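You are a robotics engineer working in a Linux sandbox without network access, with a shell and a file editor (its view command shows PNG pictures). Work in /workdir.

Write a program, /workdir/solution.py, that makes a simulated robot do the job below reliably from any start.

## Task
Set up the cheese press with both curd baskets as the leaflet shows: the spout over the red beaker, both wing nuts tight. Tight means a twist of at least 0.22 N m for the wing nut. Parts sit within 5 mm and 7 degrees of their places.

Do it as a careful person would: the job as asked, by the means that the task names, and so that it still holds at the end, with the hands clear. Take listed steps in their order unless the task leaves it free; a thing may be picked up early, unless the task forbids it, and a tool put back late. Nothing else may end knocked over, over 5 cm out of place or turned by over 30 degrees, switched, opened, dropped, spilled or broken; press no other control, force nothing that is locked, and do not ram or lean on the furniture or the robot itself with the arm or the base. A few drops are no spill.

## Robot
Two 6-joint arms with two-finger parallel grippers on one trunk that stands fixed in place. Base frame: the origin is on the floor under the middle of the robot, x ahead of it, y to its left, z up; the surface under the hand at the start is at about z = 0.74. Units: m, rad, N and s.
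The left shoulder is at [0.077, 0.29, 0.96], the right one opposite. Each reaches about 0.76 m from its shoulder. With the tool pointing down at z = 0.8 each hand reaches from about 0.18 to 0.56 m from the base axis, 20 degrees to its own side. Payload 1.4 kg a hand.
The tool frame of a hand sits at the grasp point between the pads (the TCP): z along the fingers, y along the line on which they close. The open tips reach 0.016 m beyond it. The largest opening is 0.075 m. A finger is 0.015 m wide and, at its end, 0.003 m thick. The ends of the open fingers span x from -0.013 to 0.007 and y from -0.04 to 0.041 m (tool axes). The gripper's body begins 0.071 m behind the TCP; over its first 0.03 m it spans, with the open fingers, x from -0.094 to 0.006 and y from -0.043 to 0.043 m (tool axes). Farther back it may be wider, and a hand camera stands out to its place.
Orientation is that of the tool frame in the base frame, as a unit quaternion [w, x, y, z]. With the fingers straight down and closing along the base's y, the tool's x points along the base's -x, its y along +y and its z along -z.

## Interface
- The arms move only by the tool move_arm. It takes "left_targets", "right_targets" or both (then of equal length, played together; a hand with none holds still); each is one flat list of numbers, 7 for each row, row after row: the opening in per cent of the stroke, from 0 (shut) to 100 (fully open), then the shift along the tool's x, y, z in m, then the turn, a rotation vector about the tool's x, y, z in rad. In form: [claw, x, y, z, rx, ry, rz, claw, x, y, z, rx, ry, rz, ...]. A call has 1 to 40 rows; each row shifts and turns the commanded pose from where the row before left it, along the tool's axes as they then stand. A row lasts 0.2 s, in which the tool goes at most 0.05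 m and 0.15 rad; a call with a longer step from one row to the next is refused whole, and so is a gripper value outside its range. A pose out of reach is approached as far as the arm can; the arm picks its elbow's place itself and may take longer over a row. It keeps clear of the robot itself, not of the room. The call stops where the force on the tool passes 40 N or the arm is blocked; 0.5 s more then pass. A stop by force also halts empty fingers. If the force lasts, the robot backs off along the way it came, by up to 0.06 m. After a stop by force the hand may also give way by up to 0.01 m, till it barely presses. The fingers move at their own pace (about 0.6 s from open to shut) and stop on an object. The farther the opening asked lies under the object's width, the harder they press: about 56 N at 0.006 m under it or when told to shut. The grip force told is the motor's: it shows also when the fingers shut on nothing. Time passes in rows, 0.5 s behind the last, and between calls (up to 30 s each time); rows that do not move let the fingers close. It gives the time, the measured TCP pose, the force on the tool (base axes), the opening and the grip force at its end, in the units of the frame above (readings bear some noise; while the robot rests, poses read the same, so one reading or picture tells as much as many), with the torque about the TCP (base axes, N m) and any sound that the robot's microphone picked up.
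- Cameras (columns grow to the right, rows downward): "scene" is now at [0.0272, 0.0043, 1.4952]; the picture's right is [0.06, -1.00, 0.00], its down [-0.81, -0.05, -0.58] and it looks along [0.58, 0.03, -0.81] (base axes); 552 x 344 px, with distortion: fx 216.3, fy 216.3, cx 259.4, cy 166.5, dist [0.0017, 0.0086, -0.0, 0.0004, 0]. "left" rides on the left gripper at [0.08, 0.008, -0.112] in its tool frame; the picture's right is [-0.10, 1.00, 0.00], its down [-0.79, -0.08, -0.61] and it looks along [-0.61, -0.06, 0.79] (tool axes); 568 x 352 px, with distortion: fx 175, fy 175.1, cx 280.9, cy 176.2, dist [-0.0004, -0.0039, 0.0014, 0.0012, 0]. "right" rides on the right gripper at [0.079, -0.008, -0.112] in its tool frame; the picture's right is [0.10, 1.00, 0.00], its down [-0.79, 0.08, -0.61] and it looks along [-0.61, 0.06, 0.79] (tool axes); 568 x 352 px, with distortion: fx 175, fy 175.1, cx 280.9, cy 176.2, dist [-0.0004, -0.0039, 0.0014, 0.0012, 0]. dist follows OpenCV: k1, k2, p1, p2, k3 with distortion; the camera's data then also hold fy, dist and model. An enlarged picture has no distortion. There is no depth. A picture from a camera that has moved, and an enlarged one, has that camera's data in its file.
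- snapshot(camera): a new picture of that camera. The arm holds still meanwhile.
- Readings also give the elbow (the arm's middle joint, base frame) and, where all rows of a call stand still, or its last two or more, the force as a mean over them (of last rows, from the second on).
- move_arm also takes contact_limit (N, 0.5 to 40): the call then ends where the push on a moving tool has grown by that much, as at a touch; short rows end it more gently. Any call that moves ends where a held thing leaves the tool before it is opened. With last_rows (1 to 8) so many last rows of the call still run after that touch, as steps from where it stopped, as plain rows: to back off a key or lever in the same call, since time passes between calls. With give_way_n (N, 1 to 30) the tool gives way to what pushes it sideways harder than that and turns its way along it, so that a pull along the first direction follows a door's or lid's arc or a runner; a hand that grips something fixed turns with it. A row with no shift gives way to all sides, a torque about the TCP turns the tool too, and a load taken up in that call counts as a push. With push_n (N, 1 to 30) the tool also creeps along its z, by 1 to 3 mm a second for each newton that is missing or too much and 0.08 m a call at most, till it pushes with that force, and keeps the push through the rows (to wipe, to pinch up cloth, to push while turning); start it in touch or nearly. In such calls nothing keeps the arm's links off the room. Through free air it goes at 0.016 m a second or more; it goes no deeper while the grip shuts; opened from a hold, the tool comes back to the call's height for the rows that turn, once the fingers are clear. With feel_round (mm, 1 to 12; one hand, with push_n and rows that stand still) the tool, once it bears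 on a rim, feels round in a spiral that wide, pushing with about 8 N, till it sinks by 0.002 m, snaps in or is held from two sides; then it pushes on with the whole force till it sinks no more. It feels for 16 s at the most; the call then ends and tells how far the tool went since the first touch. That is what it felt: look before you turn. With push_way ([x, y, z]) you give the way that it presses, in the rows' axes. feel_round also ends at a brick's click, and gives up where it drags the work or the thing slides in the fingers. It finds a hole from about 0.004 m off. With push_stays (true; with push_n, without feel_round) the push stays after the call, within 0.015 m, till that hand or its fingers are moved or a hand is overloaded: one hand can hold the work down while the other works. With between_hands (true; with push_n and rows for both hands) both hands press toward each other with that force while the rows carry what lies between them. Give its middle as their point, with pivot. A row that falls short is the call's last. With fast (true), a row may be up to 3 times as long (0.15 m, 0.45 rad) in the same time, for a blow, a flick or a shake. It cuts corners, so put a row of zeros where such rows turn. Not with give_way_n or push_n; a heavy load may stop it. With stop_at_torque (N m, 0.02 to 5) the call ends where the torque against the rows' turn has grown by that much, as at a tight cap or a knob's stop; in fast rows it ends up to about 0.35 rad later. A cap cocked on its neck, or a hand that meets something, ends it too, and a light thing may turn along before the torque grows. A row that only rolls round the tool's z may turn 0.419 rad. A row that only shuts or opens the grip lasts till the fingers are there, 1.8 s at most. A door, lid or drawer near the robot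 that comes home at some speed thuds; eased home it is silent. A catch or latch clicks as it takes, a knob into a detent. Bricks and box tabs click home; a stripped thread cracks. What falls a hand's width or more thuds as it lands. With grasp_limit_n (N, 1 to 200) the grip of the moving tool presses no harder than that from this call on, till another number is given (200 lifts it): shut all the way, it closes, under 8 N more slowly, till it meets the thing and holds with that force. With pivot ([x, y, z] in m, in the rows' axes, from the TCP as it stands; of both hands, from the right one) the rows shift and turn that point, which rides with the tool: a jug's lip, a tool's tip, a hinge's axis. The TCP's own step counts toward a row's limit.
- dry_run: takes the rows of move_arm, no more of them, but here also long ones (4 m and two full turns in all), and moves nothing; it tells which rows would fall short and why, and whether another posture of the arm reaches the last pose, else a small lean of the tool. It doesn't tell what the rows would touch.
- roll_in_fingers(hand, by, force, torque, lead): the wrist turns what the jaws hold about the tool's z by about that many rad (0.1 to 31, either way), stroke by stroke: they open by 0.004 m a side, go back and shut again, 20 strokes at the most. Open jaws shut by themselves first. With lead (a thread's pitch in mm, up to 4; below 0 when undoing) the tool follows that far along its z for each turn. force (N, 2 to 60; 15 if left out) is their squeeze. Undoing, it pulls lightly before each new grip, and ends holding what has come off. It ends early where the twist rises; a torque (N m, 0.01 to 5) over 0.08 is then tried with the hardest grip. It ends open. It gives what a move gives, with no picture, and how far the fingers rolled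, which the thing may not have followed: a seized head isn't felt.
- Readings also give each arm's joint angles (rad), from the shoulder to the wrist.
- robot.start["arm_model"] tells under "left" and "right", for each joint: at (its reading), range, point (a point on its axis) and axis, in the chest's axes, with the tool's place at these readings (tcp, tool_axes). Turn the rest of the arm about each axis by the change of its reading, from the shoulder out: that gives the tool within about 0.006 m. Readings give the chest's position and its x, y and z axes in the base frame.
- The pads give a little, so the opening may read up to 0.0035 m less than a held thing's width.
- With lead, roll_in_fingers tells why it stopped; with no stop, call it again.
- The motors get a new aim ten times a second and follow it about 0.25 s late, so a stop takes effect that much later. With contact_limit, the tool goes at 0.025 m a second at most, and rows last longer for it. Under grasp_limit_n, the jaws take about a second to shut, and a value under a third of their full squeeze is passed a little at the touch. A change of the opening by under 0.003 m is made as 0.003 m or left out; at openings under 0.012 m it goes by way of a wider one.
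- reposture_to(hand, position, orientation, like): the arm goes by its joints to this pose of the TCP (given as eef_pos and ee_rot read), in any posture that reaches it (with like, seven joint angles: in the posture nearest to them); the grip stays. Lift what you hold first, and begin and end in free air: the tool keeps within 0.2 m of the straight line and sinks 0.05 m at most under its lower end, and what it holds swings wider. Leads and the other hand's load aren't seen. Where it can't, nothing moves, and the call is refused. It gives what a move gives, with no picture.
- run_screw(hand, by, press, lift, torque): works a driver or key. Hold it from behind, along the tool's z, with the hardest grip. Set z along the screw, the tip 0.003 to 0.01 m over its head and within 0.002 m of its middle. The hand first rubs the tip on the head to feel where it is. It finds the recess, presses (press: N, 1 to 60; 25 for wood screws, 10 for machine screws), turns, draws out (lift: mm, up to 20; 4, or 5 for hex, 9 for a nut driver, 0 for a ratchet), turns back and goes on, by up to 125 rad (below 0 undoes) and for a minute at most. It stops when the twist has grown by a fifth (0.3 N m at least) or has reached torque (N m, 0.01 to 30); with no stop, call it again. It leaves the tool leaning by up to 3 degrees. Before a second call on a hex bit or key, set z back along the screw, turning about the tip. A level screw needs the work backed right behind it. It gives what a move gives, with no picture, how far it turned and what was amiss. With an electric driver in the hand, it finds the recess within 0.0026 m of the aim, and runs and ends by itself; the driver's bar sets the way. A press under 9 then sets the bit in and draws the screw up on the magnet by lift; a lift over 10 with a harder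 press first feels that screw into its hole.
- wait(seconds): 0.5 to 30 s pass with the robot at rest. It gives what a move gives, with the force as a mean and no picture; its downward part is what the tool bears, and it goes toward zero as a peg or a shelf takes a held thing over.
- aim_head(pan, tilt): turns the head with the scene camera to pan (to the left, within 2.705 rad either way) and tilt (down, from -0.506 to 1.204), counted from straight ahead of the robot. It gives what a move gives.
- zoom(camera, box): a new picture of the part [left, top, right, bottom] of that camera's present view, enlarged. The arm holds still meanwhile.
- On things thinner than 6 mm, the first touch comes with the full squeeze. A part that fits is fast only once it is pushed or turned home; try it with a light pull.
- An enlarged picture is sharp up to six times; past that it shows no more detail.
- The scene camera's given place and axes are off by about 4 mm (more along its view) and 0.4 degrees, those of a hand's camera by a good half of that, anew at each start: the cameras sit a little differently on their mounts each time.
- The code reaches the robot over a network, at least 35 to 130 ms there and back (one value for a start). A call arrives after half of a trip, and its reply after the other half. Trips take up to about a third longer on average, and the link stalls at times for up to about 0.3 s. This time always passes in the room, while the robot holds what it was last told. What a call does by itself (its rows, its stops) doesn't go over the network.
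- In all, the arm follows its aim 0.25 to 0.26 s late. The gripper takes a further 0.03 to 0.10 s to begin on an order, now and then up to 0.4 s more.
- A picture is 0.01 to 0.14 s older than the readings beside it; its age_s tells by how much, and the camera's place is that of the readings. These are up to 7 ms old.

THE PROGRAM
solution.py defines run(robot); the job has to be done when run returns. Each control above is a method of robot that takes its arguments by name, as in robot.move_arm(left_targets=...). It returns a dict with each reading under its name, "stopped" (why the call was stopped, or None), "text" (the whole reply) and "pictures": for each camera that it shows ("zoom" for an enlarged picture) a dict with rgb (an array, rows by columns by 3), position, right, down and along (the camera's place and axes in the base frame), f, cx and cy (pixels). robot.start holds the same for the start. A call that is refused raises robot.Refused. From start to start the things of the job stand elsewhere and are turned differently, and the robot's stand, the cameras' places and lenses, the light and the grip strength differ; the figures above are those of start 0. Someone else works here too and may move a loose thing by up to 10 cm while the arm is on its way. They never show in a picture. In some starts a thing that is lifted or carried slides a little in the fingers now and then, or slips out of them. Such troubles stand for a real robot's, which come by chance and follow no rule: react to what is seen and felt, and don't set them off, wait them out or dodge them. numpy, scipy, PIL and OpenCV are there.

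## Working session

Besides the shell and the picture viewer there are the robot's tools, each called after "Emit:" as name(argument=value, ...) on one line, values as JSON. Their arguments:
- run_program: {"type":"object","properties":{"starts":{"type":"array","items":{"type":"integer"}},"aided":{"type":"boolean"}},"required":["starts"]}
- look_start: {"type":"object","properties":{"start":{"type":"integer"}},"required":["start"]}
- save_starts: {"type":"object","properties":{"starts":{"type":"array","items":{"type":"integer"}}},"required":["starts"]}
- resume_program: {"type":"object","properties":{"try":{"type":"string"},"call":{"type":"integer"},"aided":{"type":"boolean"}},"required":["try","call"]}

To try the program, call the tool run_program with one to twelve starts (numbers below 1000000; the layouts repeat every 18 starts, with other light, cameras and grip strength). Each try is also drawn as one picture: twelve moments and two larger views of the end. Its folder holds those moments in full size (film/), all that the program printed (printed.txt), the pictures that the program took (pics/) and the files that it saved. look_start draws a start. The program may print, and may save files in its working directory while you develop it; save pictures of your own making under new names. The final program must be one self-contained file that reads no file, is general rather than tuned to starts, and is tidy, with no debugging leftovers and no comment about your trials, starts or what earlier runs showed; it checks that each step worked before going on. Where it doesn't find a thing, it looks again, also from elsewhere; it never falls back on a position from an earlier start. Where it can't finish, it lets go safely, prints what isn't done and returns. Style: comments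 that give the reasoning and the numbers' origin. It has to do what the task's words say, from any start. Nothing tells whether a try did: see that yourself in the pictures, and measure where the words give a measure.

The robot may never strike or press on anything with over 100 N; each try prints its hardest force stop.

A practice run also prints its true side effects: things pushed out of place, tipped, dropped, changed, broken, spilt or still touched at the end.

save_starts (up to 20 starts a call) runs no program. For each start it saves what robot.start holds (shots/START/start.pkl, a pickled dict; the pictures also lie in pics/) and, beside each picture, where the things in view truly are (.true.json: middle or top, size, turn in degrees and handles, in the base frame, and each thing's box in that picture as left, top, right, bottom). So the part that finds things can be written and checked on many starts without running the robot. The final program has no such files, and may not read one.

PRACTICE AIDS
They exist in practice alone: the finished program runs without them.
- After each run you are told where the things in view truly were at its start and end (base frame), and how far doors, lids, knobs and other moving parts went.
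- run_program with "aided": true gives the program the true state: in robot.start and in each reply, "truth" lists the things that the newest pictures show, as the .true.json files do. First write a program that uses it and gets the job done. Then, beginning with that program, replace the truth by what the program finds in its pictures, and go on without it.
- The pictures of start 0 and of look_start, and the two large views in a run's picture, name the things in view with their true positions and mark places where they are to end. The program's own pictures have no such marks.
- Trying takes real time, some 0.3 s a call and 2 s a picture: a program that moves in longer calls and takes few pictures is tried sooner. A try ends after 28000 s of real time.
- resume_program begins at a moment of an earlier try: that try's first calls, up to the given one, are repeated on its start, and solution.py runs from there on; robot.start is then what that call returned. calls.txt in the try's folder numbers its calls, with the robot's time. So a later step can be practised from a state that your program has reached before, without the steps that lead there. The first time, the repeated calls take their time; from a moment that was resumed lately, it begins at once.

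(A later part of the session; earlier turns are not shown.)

View /workdir/view/a.png

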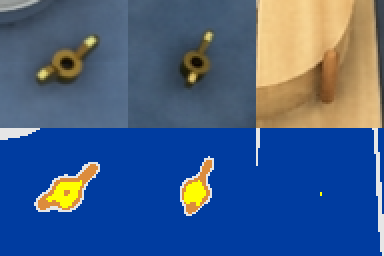

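```bash
cd /workdir; wc -l src/*.py
```

```text
    36 src/s0_head.py
    88 src/s1_geometry.py
   194 src/s2_shapes.py
   115 src/s3_belief.py
   329 src/s4_arm.py
   217 src/s5_vision.py
   258 src/s6_world.py
   199 src/s6x_search.py
   174 src/s7_grasps.py
   105 src/s8_swing.py
   666 src/s9_job.py
  2381 total
```

```bash
cd /workdir; cat src/s0_head.py src/s1_geometry.py src/s2_shapes.py src/s3_belief.py
```

```text
"""Sets up the cheese press in the leaflet's order.

The arms' readings are degrees off, while the parts fit within a millimetre.  So the program
keeps one Kalman filter over the arms' errors, the cameras' mounts and every part's pose, and
feeds it with edge-model fits from enlarged pictures.  Contact is sensed as lag: the soft arm
falls behind its command when something bears it.

Poses are 4x4 matrices, in metres and radians.  The parts' sizes are written in millimetres;
they were measured in enlarged pictures of the parts.
"""
from contextlib import contextmanager, suppress
from functools import cached_property
from itertools import product

import cv2
import numpy as np
from scipy.linalg import block_diag
from scipy.sparse.csgraph import dijkstra
from scipy.spatial import ConvexHull
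from scipy.spatial.transform import Rotation

MM = 1e-3
DEG = np.pi / 180
X, Y, Z = range(3)
TABLE = 0.74    # height of the table top, from the task
RANDOM = np.random.default_rng(0)   # all searches draw from this, so a run can be repeated


class Trouble(Exception):
    """A step did not work out."""


class Slip(Trouble):
    """What the fingers held has left them."""


# ---------------------------------------------------------------------------- poses

def shift(offset):
    """The pose (or poses) that only shifts."""
    offset = np.asarray(offset, float)
    pose = np.zeros(offset.shape[:-1] + (4, 4)) + np.eye(4)
    pose[..., :3, 3] = offset
    return pose


def rise(height):
    """The pose (or poses) that only shifts along z."""
    return shift(np.multiply.outer(height, [0, 0, 1]))


def spin(axis, angle):
    """The pose (or poses) that only turns about X, Y or Z."""
    angle = np.asarray(angle, float)
    i, j = (axis + 1) % 3, (axis + 2) % 3
    pose = np.zeros(angle.shape + (4, 4)) + np.eye(4)
    pose[..., i, i] = pose[..., j, j] = np.cos(angle)
    pose[..., j, i] = np.sin(angle)
    pose[..., i, j] = -np.sin(angle)
    return pose


def nudge(step):
    """The pose (or poses) of a step: three numbers of shift, then a rotation vector."""
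    step = np.asarray(step, float)
    pose = shift(step[..., :3])
    turns = Rotation.from_rotvec(step[..., 3:].reshape(-1, 3))
    pose[..., :3, :3] = turns.as_matrix().reshape(step.shape[:-1] + (3, 3))
    return pose


def inverse(pose):
    back = np.zeros_like(pose) + np.eye(4)
    back[..., :3, :3] = np.swapaxes(pose[..., :3, :3], -1, -2)
    back[..., :3, 3:] = -back[..., :3, :3] @ pose[..., :3, 3:]
    return back


def gap(start, end):
    """The step that leads from start to end, in start's axes."""
    between = inverse(start) @ end
    turn = Rotation.from_matrix(between[..., :3, :3]).as_rotvec()
    return np.concatenate([between[..., :3, 3], turn], -1)


def carry(pose, points):
    """Points given in the pose's axes, in the axes that the pose is given in."""
    points = np.asarray(points, float)
    if points.ndim == 1:
        return pose[..., :3, :3] @ points + pose[..., :3, 3]
    return points @ np.swapaxes(pose[..., :3, :3], -1, -2) + pose[..., None, :3, 3]


def adjoint(pose):
    """Takes a small step in the pose's axes to the same step in the outer axes."""
    turn = pose[:3, :3]
    matrix = block_diag(turn, turn)
    matrix[:3, 3:] = np.cross(pose[:3, 3], turn.T).T
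    return matrix


def length(vector):
    return np.sqrt(np.einsum('...i,...i->...', vector, vector))


def heading(pose):
    """Angle of the pose's x axis, seen from above."""
    return np.arctan2(pose[..., 1, 0], pose[..., 0, 0])


def tilt(pose):
    """Angle between the pose's z axis and the vertical."""
    return np.arccos(np.clip(pose[..., 2, 2], -1, 1))


def upright(pose, height):
    """The pose with its tilt taken out, set at the given height."""
    return shift([pose[0, 3], pose[1, 3], height]) @ spin(Z, heading(pose))


def wrapped(angle, period=2 * np.pi):
    return (angle + period / 2) % period - period / 2


# ---------------------------------------------------------------------------- shapes
# A part is a list of tubes and prisms.  Each gives the edges that a camera would see, tells
# which points it hides from an eye, and how far points are from it.

SKIN = 0.3 * MM     # a shape is shrunk by this much when hiding, so that its own edges show


def shares(span, spacing, least):
    """Evenly spread shares of a span, about the spacing apart."""
    count = max(least, int(span / spacing))
    return (np.arange(count) + 0.5) / count


class Tube:
    """An upright tube, or a cylinder if inner is 0.  Sizes are given in mm."""

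    def __init__(self, outer, inner, low, high, at=(0, 0), shows='top mouth foot sides'):
        self.outer, self.inner, self.low, self.high = np.multiply([outer, inner, low, high], MM)
        self.at = np.array([*at, 0]) * MM
        self.shows = shows

    def edges(self, eye, spacing):
        angle = 2 * np.pi * shares(2 * np.pi * self.outer, spacing, 16)
        out = np.stack([np.cos(angle), np.sin(angle), 0 * angle], 1)
        circles = (('top', self.outer, self.high), ('mouth', self.inner, self.high),
                   ('foot', self.outer, self.low), ('throat', self.inner, self.low))
        edges = [(self.at + radius * out + [0, 0, z], out[:, [1, 0, 2]] * [-1, 1, 0])
                 for name, radius, z in circles if radius and name in self.shows]
        if 'sides' in self.shows:
            x, y, _ = eye - self.at
            z = self.low + (self.high - self.low) * shares(self.high - self.low, spacing, 2)
            for side in (-1, 1):
                graze = np.arctan2(y, x) + side * np.arccos(min(1, self.outer / np.hypot(x, y)))
                foot = self.at + self.outer * np.array([np.cos(graze), np.sin(graze), 0])
                edges.append((foot + np.outer(z, [0, 0, 1]), np.tile([0, 0, 1.], (len(z), 1))))
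        return edges

    def hides(self, points, eye):
        start, ray = points - self.at, eye - points
        climb = np.where(np.abs(ray[:, 2]) < 1e-9, 1e-9, ray[:, 2])
        ends = (np.array([[self.low + SKIN], [self.high - SKIN]]) - start[:, 2]) / climb
        run = (ray[:, :2] ** 2).sum(1) + 1e-12
        nearest = -(start[:, :2] * ray[:, :2]).sum(1) / run
        miss = (start[:, :2] ** 2).sum(1) - nearest ** 2 * run

        def half_chord(radius):
            return np.sqrt(np.maximum(radius ** 2 - miss, 0) / run)

        wall = half_chord(self.outer - SKIN)
        enter = np.maximum(np.maximum(ends.min(0), nearest - wall), 0)
        leave = np.minimum(np.minimum(ends.max(0), nearest + wall), 1)
        bore = half_chord(self.inner + SKIN) if self.inner else 0
        return (leave > enter) & ((enter < nearest - bore) | (leave > nearest + bore))

    def distance(self, points):
        radius = length(points[:, :2] - self.at[:2])
        across = np.maximum(radius - self.outer, self.inner - radius if self.inner else -1)
        along = np.maximum(points[:, 2] - self.high, self.low - points[:, 2])
        return (np.hypot(np.maximum(across, 0), np.maximum(along, 0))
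                + np.minimum(np.maximum(across, along), 0))


class Thread(Tube):
    """A threaded rod.  Seen level, its outline is a saw blade, of the given radius on average.

    Seen from 17 degrees higher or more, the crests close up, and they stand out by 0.34 mm.
    """

    def edges(self, eye, spacing):
        edges = []
        for points, tangents in super().edges(eye, spacing):
            steep = ((eye - points)[:, 2:] / length((eye - points)[:, None, :2]) / 0.31) ** 4
            outward = (points - self.at) * [1, 1, 0] / self.outer
            edges.append((points + 0.34 * MM * steep / (1 + steep) * outward, tangents))
        return edges


class Prism:
    """A convex outline swept along an axis from low to high.  Sizes are given in mm."""

    def __init__(self, outline, low, high, axis=Z, shows=True):
        outline, n = np.array(outline, float), len(outline)
        corners = np.concatenate([np.insert(outline, axis, end, 1) for end in (low, high)]) * MM
        self.faces = np.unique(ConvexHull(corners).equations.round(9), axis=0)
        self.lines = [(corners[a], corners[b] - corners[a]) for i in range(n * shows)
                      for a, b in ((i, (i + 1) % n), (n + i, n + (i + 1) % n), (i, n + i))]
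        self.corners = corners

    def edges(self, eye, spacing):
        edges = []
        for start, run in self.lines:
            points = start + np.outer(shares(length(run), spacing, 1), run)
            edges.append((points, np.tile(run / length(run), (len(points), 1))))
        return edges

    def hides(self, points, eye):
        height = points @ self.faces[:, :3].T + self.faces[:, 3] + SKIN
        climb = (eye - points) @ self.faces[:, :3].T
        crossing = -height / np.where(np.abs(climb) < 1e-12, 1e-12, climb)
        enter = np.where(climb < 0, crossing, 0).max(1).clip(0)
        return enter < np.where(climb >= 0, crossing, 1).min(1).clip(None, 1)

    def distance(self, points):
        return (points @ self.faces[:, :3].T + self.faces[:, 3]).max(1)


def box(x0, x1, y0, y1, z0, z1, **options):
    return Prism([(x0, y0), (x1, y0), (x1, y1), (x0, y1)], z0, z1, **options)


class Model:
    """The shapes of one kind of part, with a ball round them all for quick tests.

    rough (mm) is how far its edges may lie off the true ones.
    """

    def __init__(self, name, shapes, mass=0.0, rough=0.15):
        self.name, self.shapes, self.mass, self.rough = name, shapes, mass, rough * MM
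        hull = np.concatenate([shape.corners if isinstance(shape, Prism) else shape.at + [
            (shape.outer * np.cos(angle), shape.outer * np.sin(angle), z)
            for angle in np.arange(16) * np.pi / 8 for z in (shape.low, shape.high)]
            for shape in shapes])
        self.hull = hull
        self.round = all(isinstance(shape, Tube) for shape in shapes)
        self.middle = (hull.min(0) + hull.max(0)) / 2
        self.radius = length(hull - self.middle).max()
        self.height = hull[:, 2].max()
        points = RANDOM.uniform(hull.min(0), hull.max(0), (5000, 3))
        self.solid = points[self.distance(points) < 0][:400]
        self.inside = self.solid[:80]

    def outline(self, eye, f):
        """Points on the edges that the part itself leaves in view, their tangents and edges.

        They lie about 6 pixels apart in a picture of focal length f.
        """
        spacing = max(6 * self.distance(eye[None])[0] / f, 0.7 * MM)
        edges = [edge for shape in self.shapes for edge in shape.edges(eye, spacing)]
        points, tangents = (np.concatenate(column) for column in zip(*edges))
        number = np.repeat(np.arange(len(edges)), [len(edge[0]) for edge in edges])
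        seen = ~self.hides(points, eye)
        return points[seen], tangents[seen], number[seen]

    def hides(self, points, eye):
        return np.any([shape.hides(points, eye) for shape in self.shapes], 0)

    def distance(self, points):
        return np.min([shape.distance(points) for shape in self.shapes], 0)


# Each part's origin lies under its middle.  The press has its rods along x and the beaker's
# ring toward -y; the tray has its spout toward -y; the nut has its wings along x.
ROD_X, ROD_TOP, RING_Y, PLINTH, PEDESTAL = 88, 223, -82.7, 22, 58
WING = [(8.2, 1.4), (12, 2.1), (21.9, 11.1), (21.9, 19.9), (18.1, 23), (12.9, 21), (6.9, 11.4)]
PRESS = Model('press', [
    box(-112, 112, -118, 70, 4, PLINTH),
    Tube(56, 0, PLINTH, PEDESTAL),
    Tube(27, 23, PLINTH, 24.2, at=(0, RING_Y), shows='top mouth'),
    *[Tube(3.8, 0, PLINTH, 63, at=(x, y), shows='sides') for x in (-42.7, 42.7)
      for y in (-42.7, 42.7)],
    *[Thread(3.66, 0, 30, ROD_TOP - 1.5, at=(x, 0), shows='sides') for x in (-ROD_X, ROD_X)],
    *[Tube(3, 0, ROD_TOP - 1.5, ROD_TOP, at=(x, 0), shows='top')
      for x in (-ROD_X, ROD_X)]])
BEAKER = Model('beaker', [Tube(22, 18.9, 1, 32), Tube(21, 0, 0, 3, shows='')], 0.03)
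TRAY = Model('tray', [Tube(55, 52.4, 1.6, 18, shows='top mouth foot'),
                      Tube(53, 0, 0, 4, shows=''), box(-9, 9, -76, -54, 3, 11.6)], 0.1)
PLATE = Model('drip plate', [Tube(55, 52.4, 8.5, 25, shows='top mouth foot'),
                             Tube(53, 0, 7, 11, shows=''), Tube(26, 23, 0, 7, shows='')], 0.12)
BASKET = Model('basket', [Tube(48, 45.4, 50.4, 52, shows='top'),
                          Tube(48, 43.9, 1.4, 50.4, shows='mouth foot sides'),
                          Tube(44, 0, 0, 28, shows='top')], 0.25)
FOLLOWER = Model('follower', [Tube(42.5, 0, 2, 11, shows='top foot'),
                              Tube(22, 0, 0, 30.5, shows=''), Tube(22, 0, 11, 12, shows='foot'),
                              Tube(20.4, 0, 30.5, 32, shows='top')], 0.06)
BAR = Model('bar', [box(-108, 108, -17, 17, 0, 18),
                    *[Tube(4.7, 0, 17, 18, at=(x, 0), shows='top')
                      for x in (-ROD_X, ROD_X)]], 0.08)
WASHER = Model('washer', [Tube(12, 4.5, 0, 2, shows='top mouth')])
NUT = Model('wing nut', [Tube(8.35, 4.2, 0, 11.1),
                         *[Prism(np.multiply(WING, [side, 1]), -1.85, 1.85, axis=Y)
                           for side in (-1, 1)]])
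# All that will stand on the pedestal in the end.
STACK = Model('stack', [Tube(55, 0, PEDESTAL, 186), box(-108, 108, -17, 17, 186, 204)])
RAILS = (25, 72)
BOARD = Model('parts board', [box(-22, 22, -95, 95, 0, 8),
                              *[box(-20, 20, y - 4.2, y + 4.2, 8, 16) for y in RAILS]], rough=0.5)
LEAFLET = Model('leaflet', [Prism([(-140, 0), (53, 0), (0, 265)], -210, 210, axis=X)], rough=3)
# The grey plate with the shoulders' two posts, in the base frame above the table's height.
# The middle of its front edge serves as a landmark.
CHASSIS = Model('chassis', [box(-400, 162.5, -432, 432, 56, 120, shows=False),
                            *[Tube(45, 0, 120, 220, at=(60, y), shows='') for y in (-300, 300)],
                            box(162.3, 162.5, -200, 200, 119.8, 120)], rough=1)


# ---------------------------------------------------------------------------- belief

class Belief:
    """One Kalman filter over everything that is known only roughly.

    Its members hold their own estimates; each gives pose(), jacobian() (the small step of that
    pose, in the base frame, for each of the filter's numbers) and correct(step).
    """

    def __init__(self):
        self.cov = np.zeros((0, 0))
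        self.members = []

    def enrol(self, member, sigma):
        first = len(self.cov)
        self.cov = block_diag(self.cov, np.diag(np.square(sigma)))
        self.members.append(member)
        return slice(first, len(self.cov))

    def fade(self, slots, keep, doubt):
        """Keeps a share of what is known of these numbers and adds fresh doubt (a covariance)."""
        self.cov[slots, :] *= keep
        self.cov[:, slots] *= keep
        self.cov[slots, slots] += doubt

    def relative(self, observer, thing):
        """The thing's pose in the observer's axes, and its jacobian in the thing's axes."""
        pose = thing.pose()
        jacobian = adjoint(inverse(pose)) @ (thing.jacobian() - observer.jacobian())
        return inverse(observer.pose()) @ pose, jacobian

    def doubt(self, observer, thing):
        jacobian = self.relative(observer, thing)[1]
        return jacobian @ self.cov @ jacobian.T

    def fuse(self, observer, thing, seen, information, pull):
        """Takes in a fit: the relative pose seen, its information, and the edges' pull there."""
        taken = np.zeros(len(self.cov))
        for _ in range(3):      # repeated, since the first corrections are some degrees large
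            expected, jacobian = self.relative(observer, thing)
            spread = self.cov @ jacobian.T
            gain = spread @ np.linalg.inv(np.eye(6) + information @ jacobian @ spread)
            step = gain @ (information @ (gap(expected, seen) + jacobian @ taken) + pull) - taken
            for member in self.members:
                member.correct(step[member.slots])
            taken += step
        self.cov -= gain @ information @ spread.T
        self.cov = (self.cov + self.cov.T) / 2


def sigmas(across, height, tipping, turning):
    """Six standard deviations of a pose from four, given in mm and degrees."""
    return np.array([across * MM] * 2 + [height * MM] + [tipping * DEG] * 2 + [turning * DEG])


class Frame:
    """A pose relative to a parent (None: the base frame), as a member of the belief."""

    def __init__(self, belief, parent, local, sigma):
        self.belief, self.parent, self.local = belief, parent, local
        self.slots = belief.enrol(self, sigma)

    def pose(self):
        return self.parent.pose() @ self.local if self.parent else self.local

    def jacobian(self):
        jacobian = self.parent.jacobian() if self.parent else np.zeros((6, len(self.belief.cov)))
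        jacobian[:, self.slots] += adjoint(self.pose())
        return jacobian

    def correct(self, step):
        self.local = self.local @ nudge(step)

    def put(self, parent, pose, doubt):
        """Starts afresh from this pose in the base frame, from now on riding on the parent."""
        self.parent = parent
        self.local = inverse(parent.pose()) @ pose if parent else pose
        self.belief.fade(self.slots, 0, doubt)

    def loosen(self, doubt):
        self.belief.fade(self.slots, 1, doubt)


class Thing(Frame):
    def __init__(self, belief, model, pose):
        super().__init__(belief, None, pose, np.zeros(6))
        self.model = model

    def lies(self):
        return tilt(self.pose()) > 60 * DEG

    def roll(self):
        """How far a nut that lies has rolled toward one wing; it comes to rest at 16 degrees."""
        pose = self.pose()
        return np.arctan(pose[2, 0] / pose[2, 1]) if self.lies() else 0

    def level(self):
        """Its pose for grasping: a nut on its side rocks, but the fingers have to stay level."""
        return self.pose() @ spin(Z, -self.roll())

    def doubts(self, across, height, tipping, turning):
        """The covariance, in its own axes, for sigmas() about its middle in the base's axes."""
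        pose = self.pose()
        spread = adjoint(inverse(pose) @ shift(carry(pose, self.model.middle))) * sigmas(
            across, height, tipping, turning)
        if self.model.round:    # its turn cannot be seen, so it is left as it is
            spread[5] = 0
        return spread @ spread.T

    def rests(self, across, turning):
        """The doubts of a part that rests on a level surface."""
        rocking = np.diag([0, 0, 0, 0, 0, 10 * DEG * self.lies()]) ** 2
        return self.doubts(across, 0.3, 2 if self.lies() else 0.3, turning) + rocking
```

```bash
cd /workdir; cat src/s4_arm.py
```

```text
# ---------------------------------------------------------------------------- arms
# Links and ranges are those of robot.start["arm_model"], counted alike for both arms, and with
# the third, fourth and fifth joint at zero when the forearm is level and the tool points down.

UPPER_ARM, FOREARM, FOREARM_KINK, WRIST_DROP, SHOULDER_OUT = 0.264, 0.245, 0.06, 0.074, 0.02
DOWN = spin(Y, np.pi)
WRIST_TO_TOOL = shift([-0.044, 0, -0.1663]) @ DOWN
LINKS = shift([[0, 0, 0], [SHOULDER_OUT, 0, 0], [0, 0, UPPER_ARM], [FOREARM, 0, FOREARM_KINK],
               [0, 0, -WRIST_DROP], [0, 0, 0]])
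AXES = (Z, Y, Y, Y, X, Z)
# The elbow is straight at -1.33.  Beyond -0.9 it gains under 1 cm of reach, but the tool jumps.
LOWEST = np.array([-2.58, -1.535, -0.9, -3.106, -1.535, -2.059])
HIGHEST = np.array([2.58, 2.059, 1.483, -0.035, 1.535, 2.059])
LEVERS = np.array([0.45, 0.45, 0.35, 0.2, 0.17, 0.08])     # the hand's way per radian, roughly
STIFFNESS = np.array([90, 90, 90, 10, 10, 10])      # N m per radian, from pressing on the table
STROKE = 0.075


def link_poses(foot, joints):
    """The six links' poses and the tool's, for one set of joint angles or many."""
    poses = [foot]
    for index, (link, axis) in enumerate(zip(LINKS, AXES)):
        poses.append(poses[-1] @ link @ spin(axis, joints[..., index]))
    return poses[1:] + [poses[-1] @ WRIST_TO_TOOL]


def joints_for(foot, tool):
    """The joint angles for tool poses; out of reach, the elbow comes out straight."""
    wrist = inverse(foot) @ tool @ inverse(WRIST_TO_TOOL)
    swing = np.arctan2(wrist[..., 1, 3], wrist[..., 0, 3])
    wrist = spin(Z, -swing) @ wrist
    pitch = np.arctan2(wrist[..., 0, 2], wrist[..., 2, 2])
    side = -np.arcsin(np.clip(wrist[..., 1, 2], -1, 1))
    roll = heading(spin(X, -side) @ spin(Y, -pitch) @ wrist)
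    out = wrist[..., 0, 3] - SHOULDER_OUT + WRIST_DROP * np.sin(pitch)
    up = wrist[..., 2, 3] + WRIST_DROP * np.cos(pitch)
    span, forearm = np.hypot(out, up), np.hypot(FOREARM, FOREARM_KINK)
    cosine = (UPPER_ARM ** 2 + span ** 2 - forearm ** 2) / (2 * UPPER_ARM * span)
    shoulder = np.arctan2(out, up) - np.arccos(np.clip(cosine, -1, 1))
    slope = np.arctan2(FOREARM_KINK, FOREARM) - np.arctan2(
        up - UPPER_ARM * np.cos(shoulder), out - UPPER_ARM * np.sin(shoulder))
    return np.stack([swing, shoulder, slope - shoulder, pitch - slope, side, roll], -1)


def leeway(joints):
    """How far the joints are from the ends of their ranges; negative beyond them."""
    return np.minimum(joints - LOWEST, HIGHEST - joints).min(-1)


def travel_cost(start, end):
    return length((end - start) * LEVERS)


def sag_pattern(joints):
    """How gravity's bending of the joints varies with the posture, for five unknown amounts."""
    slope = joints[..., 1] + joints[..., 2]
    pitch = slope + joints[..., 3]
    pattern = np.zeros(joints.shape + (5,))
    pattern[..., 1, 0] = np.sin(joints[..., 1])
    pattern[..., 1, 1] = pattern[..., 2, 2] = np.cos(slope)
    pattern[..., 3, 3] = np.sin(pitch)
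    pattern[..., 4, 4] = np.sin(joints[..., 4]) * np.cos(pitch)
    return pattern


def finger_balls():
    """Balls (x, y, z, radius) that fill the finger on the +y side when the hand is shut.

    In pictures the finger is a wedge: one edge straight at x = 7 mm, the other slanting.  Its
    inner face draws back by 3 degrees, so that the tips touch first.
    """
    balls = []
    for z in (14.5, 9, 3, -5, -14, -25, -37, -50, -62):
        radius = np.interp(z, [-55, -14, 16], [24, 6.5, 3]) / 2
        back = np.interp(z, [-56, -45, -30, -5, 16], [-94, -66, -47, -24, -8]) + radius
        count = int((7 - radius - back) / (5 + radius)) + 2
        balls += [(x, radius + (16 - z) / 19, z, radius)
                  for x in np.linspace(back, 7 - radius, count)]
    return np.array(balls) * MM


FINGER = finger_balls()
# The gripper's body, its motor, the camera's stalk and the camera, in the tool's axes.
PALM = np.array([(x, y, -80, 17) for x in (-80, -56, -32, -8) for y in (-30, 0, 30)]
                + [(-44, 0, z, 33) for z in (-110, -140)]
                + [(x, 0, -128, 9) for x in (0, 20, 40, 60)] + [(89, y, -124, 17) for y in (-7, 7)]) * MM
# Wrist, forearm and upper arm, by the number of the link that they ride on.  The shoulder can
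# hide things but not hit them, so its balls are apart.
LIMBS = [(3, np.array([(0, 0, -74, 40), (65, 0, -70, 42), (40, 0, -20, 38)]) * MM),
         (2, np.array([(x, 0, 55, 45) for x in (40, 90, 140, 195, 245)]) * MM),
         (1, np.array([(0, 0, z, 50) for z in (198, 264)]) * MM)]
SHOULDER = [(1, np.array([(0, 0, z, 55) for z in (0, 66, 132)]) * MM)]
# The fingertips' corners in the tool's axes, and the middle of the pads just behind them.
TIP_CORNERS = np.array([(7, 0, 16), (-8, 0, 16)]) * MM
PAD = np.array([0, 0, 9]) * MM
PLAY = np.array([1.5, 1.5, 1.5, 2.5, 2.5, 2.5]) * 1e-3   # backlash and flex, per joint
MOST_LEAD = sigmas(8, 6, 1, 1)      # friction holds the tool this far off at most


def hand_balls(width):
    finger = FINGER + [0, width / 2, 0, 0]
    return np.concatenate([finger, finger * [1, -1, 1, 1], PALM])


class Arm:
    """One arm: what its readings mean, and how to move it.

    The true joint angles are the readings plus an offset, sag and play; the foot is off too.
    All poses that go in and out are true ones.
    """

    def __init__(self, robot, belief, side):
        self.robot, self.belief, self.side = robot, belief, side
        self.sign = 1 if side == 'left' else -1
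        self.foot = shift([0.06, 0.3 * self.sign, 0.96])
        self.errors = np.zeros(20)
        self.offset, self.sag, self.foot_error, self.play = np.split(self.errors, [6, 11, 14])
        self.slots = belief.enrol(self, np.r_[[1 * DEG] * 3, [3.5 * DEG] * 3, [0.004] * 5,
                                              [12 * MM] * 3, PLAY])
        self.joints = None
        self.read(robot.start)
        self.command = self.reading     # the pose last commanded, in the readings' terms
        self.lead = np.zeros(6)         # a step added to the tool's aim, to make up for friction
        self.opening = self.width
        self.held = None                # the part in the fingers
        self.way = None                 # how the last part was to be taken, till the hand is clear

    @contextmanager
    def as_if_at(self, joints):
        here, self.joints = self.joints, joints
        yield
        self.joints = here

    def read(self, reply):
        w, x, y, z = reply[self.side + '_ee_rot']
        reading = shift(reply[self.side + '_eef_pos'])
        reading[:3, :3] = Rotation.from_quat([x, y, z, w]).as_matrix()
        self.width = reply[self.side + '_width']
        self.squeeze = reply[self.side + '_grasp_force']
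        self.wrench = np.r_[reply[self.side + '_force'], reply[self.side + '_moment']]
        self.stand_at(reading)

    def stand_at(self, reading):
        """Takes a new reading.  What is known of the play is lost over about a radian's travel."""
        joints = joints_for(self.foot, reading)
        if self.joints is not None:
            keep = np.exp(-length(joints - self.joints))
            self.play *= keep
            self.belief.fade(slice(self.slots.stop - 6, self.slots.stop), keep,
                             np.diag(PLAY ** 2 * (1 - keep ** 2)))
        self.reading, self.joints = reading, joints

    def bend(self, joints):
        return self.offset + self.play + sag_pattern(joints) @ self.sag

    def links(self, joints):
        return link_poses(shift(self.foot_error) @ self.foot, joints + self.bend(joints))

    def solve(self, tool):
        """The joint readings at which the tool truly has these poses."""
        joints = joints_for(shift(self.foot_error) @ self.foot, tool)
        return joints - self.bend(joints - self.offset)

    def pose(self):
        return self.links(self.joints)[-1]

    def jacobian(self):
        screws = np.stack([adjoint(link)[:, 3 + axis]
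                           for link, axis in zip(self.links(self.joints), AXES)], 1)
        jacobian = np.zeros((6, len(self.belief.cov)))
        jacobian[:, self.slots] = np.hstack([screws, screws @ sag_pattern(self.joints),
                                             np.eye(6, 3), screws])
        return jacobian

    def correct(self, step):
        self.errors += step

    def balls(self, joints, width, limbs=LIMBS):
        """Centres and radii of the balls that fill the hand and the arm."""
        links = self.links(joints)
        groups = [(links[-1], hand_balls(width))] + [(links[i], balls) for i, balls in limbs]
        return (np.concatenate([carry(pose, balls[:, :3]) for pose, balls in groups], -2),
                np.concatenate([balls[:, 3] for _, balls in groups]))

    def own_room(self, joints, width):
        """The hand's clearance from the plate and the upper arm, as the robot reckons it.

        The robot goes by its readings here, and stops short of a pose that has none.
        """
        links, balls = link_poses(self.foot, joints), hand_balls(width)
        centres = carry(links[-1], balls[:, :3])
        plate = CHASSIS.distance(centres.reshape(-1, 3) - [0, 0, TABLE]).reshape(-1, len(balls))
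        local = carry(inverse(links[1]), centres)
        upper_arm = length(local - local.clip(0, [0, 0, UPPER_ARM])) - 0.05
        return (np.minimum(plate, upper_arm) - balls[:, 3]).min(1)

    def droop(self, joints):
        """How far the soft joints yield to the weight of what the hand holds."""
        if not self.held:
            return 0
        *links, tool = self.links(joints)
        load = carry(tool @ self.held.local, self.held.model.middle)
        levers = [np.cross(link[..., :3, axis], load - link[..., :3, 3])[..., 2]
                  for link, axis in zip(links, AXES)]
        return -9.81 * self.held.model.mass * np.stack(levers, -1) / STIFFNESS

    def led(self, poses, sign=1):
        """The poses with the lead added: its shift in the base's axes, its turn in their own."""
        return shift(sign * self.lead[:3]) @ poses @ nudge(np.r_[0, 0, 0, sign * self.lead[3:]])

    def send(self, joints, **options):
        """Plays these joint readings as rows.  To be stopped or to fall short is a trouble."""
        joints = np.asarray(joints)
        poses = self.led(link_poses(self.foot, joints - self.droop(joints))[-1])
        for first in range(0, len(poses), 40):
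            part = poses[first:first + 40]
            steps = gap(np.concatenate([[self.command], part[:-1]]), part)
            rows = np.insert(steps, 0, 100 * np.clip(self.opening / STROKE, 0, 1), 1)
            reply = self.robot.move_arm(**{self.side + '_targets': rows.ravel().tolist()},
                                        **options)
            self.command = part[-1]
            self.read(reply)
            stop = reply['stopped'] or 'out of reach' in reply['text'] and 'short of its aim'
            if stop:
                self.start_afresh(reply)
                kind = Slip if 'left the tool' in stop else Trouble
                raise kind(f'the {self.side} arm was {stop}')

    def start_afresh(self, reply):
        """After a stop the rows count on from where the tool is.

        A call that only fell short does not tell where its command has ended, so that is set.
        """
        self.command = self.reading
        self.lead[:] = 0
        if not reply['stopped'] and leeway(self.joints) > 0.01:
            with suppress(self.robot.Refused):
                self.read(self.robot.reposture_to(hand=self.side, **{
                    name: reply[f'{self.side}_{key}'] for name, key in (
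                        ('position', 'eef_pos'), ('orientation', 'ee_rot'), ('like', 'joint angles'))}))

    def aim(self):
        """The joint readings that were last asked for."""
        joints = joints_for(self.foot, self.led(self.command, -1))
        return joints + self.droop(joints + self.droop(joints))

    def follow(self, path, stride):
        """Moves through joint readings, with at most stride (one value a leg) to a row."""
        path = np.concatenate([[self.aim()], path])
        tools = link_poses(self.foot, path)[-1]
        legs = gap(tools[:-1], tools[1:])
        rows = np.maximum(length(legs[:, :3]) / stride, length(legs[:, 3:]) / np.minimum(
            0.12, 10 * np.asarray(stride)))
        clock = np.r_[0, np.cumsum(rows + 1e-9)]
        ticks = np.linspace(0, clock[-1], int(clock[-1]) + 2)[1:]
        self.send(np.stack([np.interp(ticks, clock, angles) for angles in path.T], 1))

    def reach(self, tools):
        """Like solve, for poses that the arm is to take now."""
        joints = self.solve(tools)
        if np.any(joints < LOWEST - [0, 0, 0.25, 0, 0, 0] - 0.02) or np.any(joints > HIGHEST + 0.02):
            raise Trouble(f'the {self.side} arm cannot reach that far')
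        return joints

    def sweep(self, tools, stride):
        """Moves the tool through these poses."""
        self.follow(self.reach(tools), stride)

    def glide(self, tool, stride=8 * MM):
        """Moves the tool in a straight line."""
        start = self.links(self.aim())[-1]
        step = gap(start, tool)
        count = int(length(step[:3]) / 0.01 + length(step[3:]) / 0.05) + 1
        self.sweep(start @ nudge(np.outer(np.arange(1, count + 1) / count, step)), stride)

    def miss(self, tool, point):
        """From where the point (tool axes) is to where it would be with the tool at this pose."""
        return carry(tool, point) - carry(self.pose(), point)

    def steer(self, tool, point, onward=0.0, free=False):
        """One step of aiming past friction: takes up most of the miss.

        Except in free air the height is left alone, so that the aim does not wind up against
        what bears the tool.
        """
        level = rise(0 if free else self.miss(tool, point)[2]) @ self.pose()
        self.lead += 0.7 * np.r_[(tool - level)[:3, 3], gap(level, tool)[3:]]
        self.lead = self.lead.clip(-MOST_LEAD, MOST_LEAD)
        self.send([self.solve(rise(onward) @ tool)])

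    def settle(self, tool, point=PAD, within=0.5 * MM, tries=6):
        """Moves to the pose and steers till the point is over its place, at about its height."""
        self.glide(tool)
        for _ in range(tries):
            miss, turn = self.miss(tool, point), length(gap(self.pose(), tool)[3:])
            off_height = abs(miss[2]) > within + 1.5 * MM
            if length(miss[:2]) < within and turn < 15 * within and not off_height:
                break
            self.steer(tool, point, free=off_height)

    def lower(self, tool, point=PAD, stride=3 * MM, push=4 * MM, guided=False):
        """Sinks to the pose unless something bears the tool first; returns the height left.

        The tool is steered on the way, unless the work itself guides it.  It is borne when it
        stalls although the aim has gone on by push (0.75 N a millimetre) beyond the 3 mm that
        friction lets it trail.  From rest, friction may hold it for 8 mm more.
        """
        aim = carry(self.links(self.aim())[-1], point)[2] - carry(tool, point)[2]
        above = -self.miss(tool, point)[2]
        stalled = 0 if guided else -8 * MM
        while above > 0.5 * MM and (stalled < push or above - aim < 3 * MM + push):
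            step = np.clip(above, 1.5 * MM, stride)
            if guided:
                self.send([self.solve(rise(aim - step) @ tool)])
            else:
                self.steer(rise(aim) @ tool, point, -step)
            aim, before, above = aim - step, above, -self.miss(tool, point)[2]
            stalled = stalled + step if before - above < 0.4 * step else 0
        return above

    def grip(self, opening, **options):
        """Opens or shuts the fingers where they are, and waits for them."""
        self.opening = opening
        try:
            self.send([self.aim()] * 2, **options)
        except Trouble:     # the call has ended early, but the arm is at ease now
            self.send([self.aim()] * 2, **options)
```

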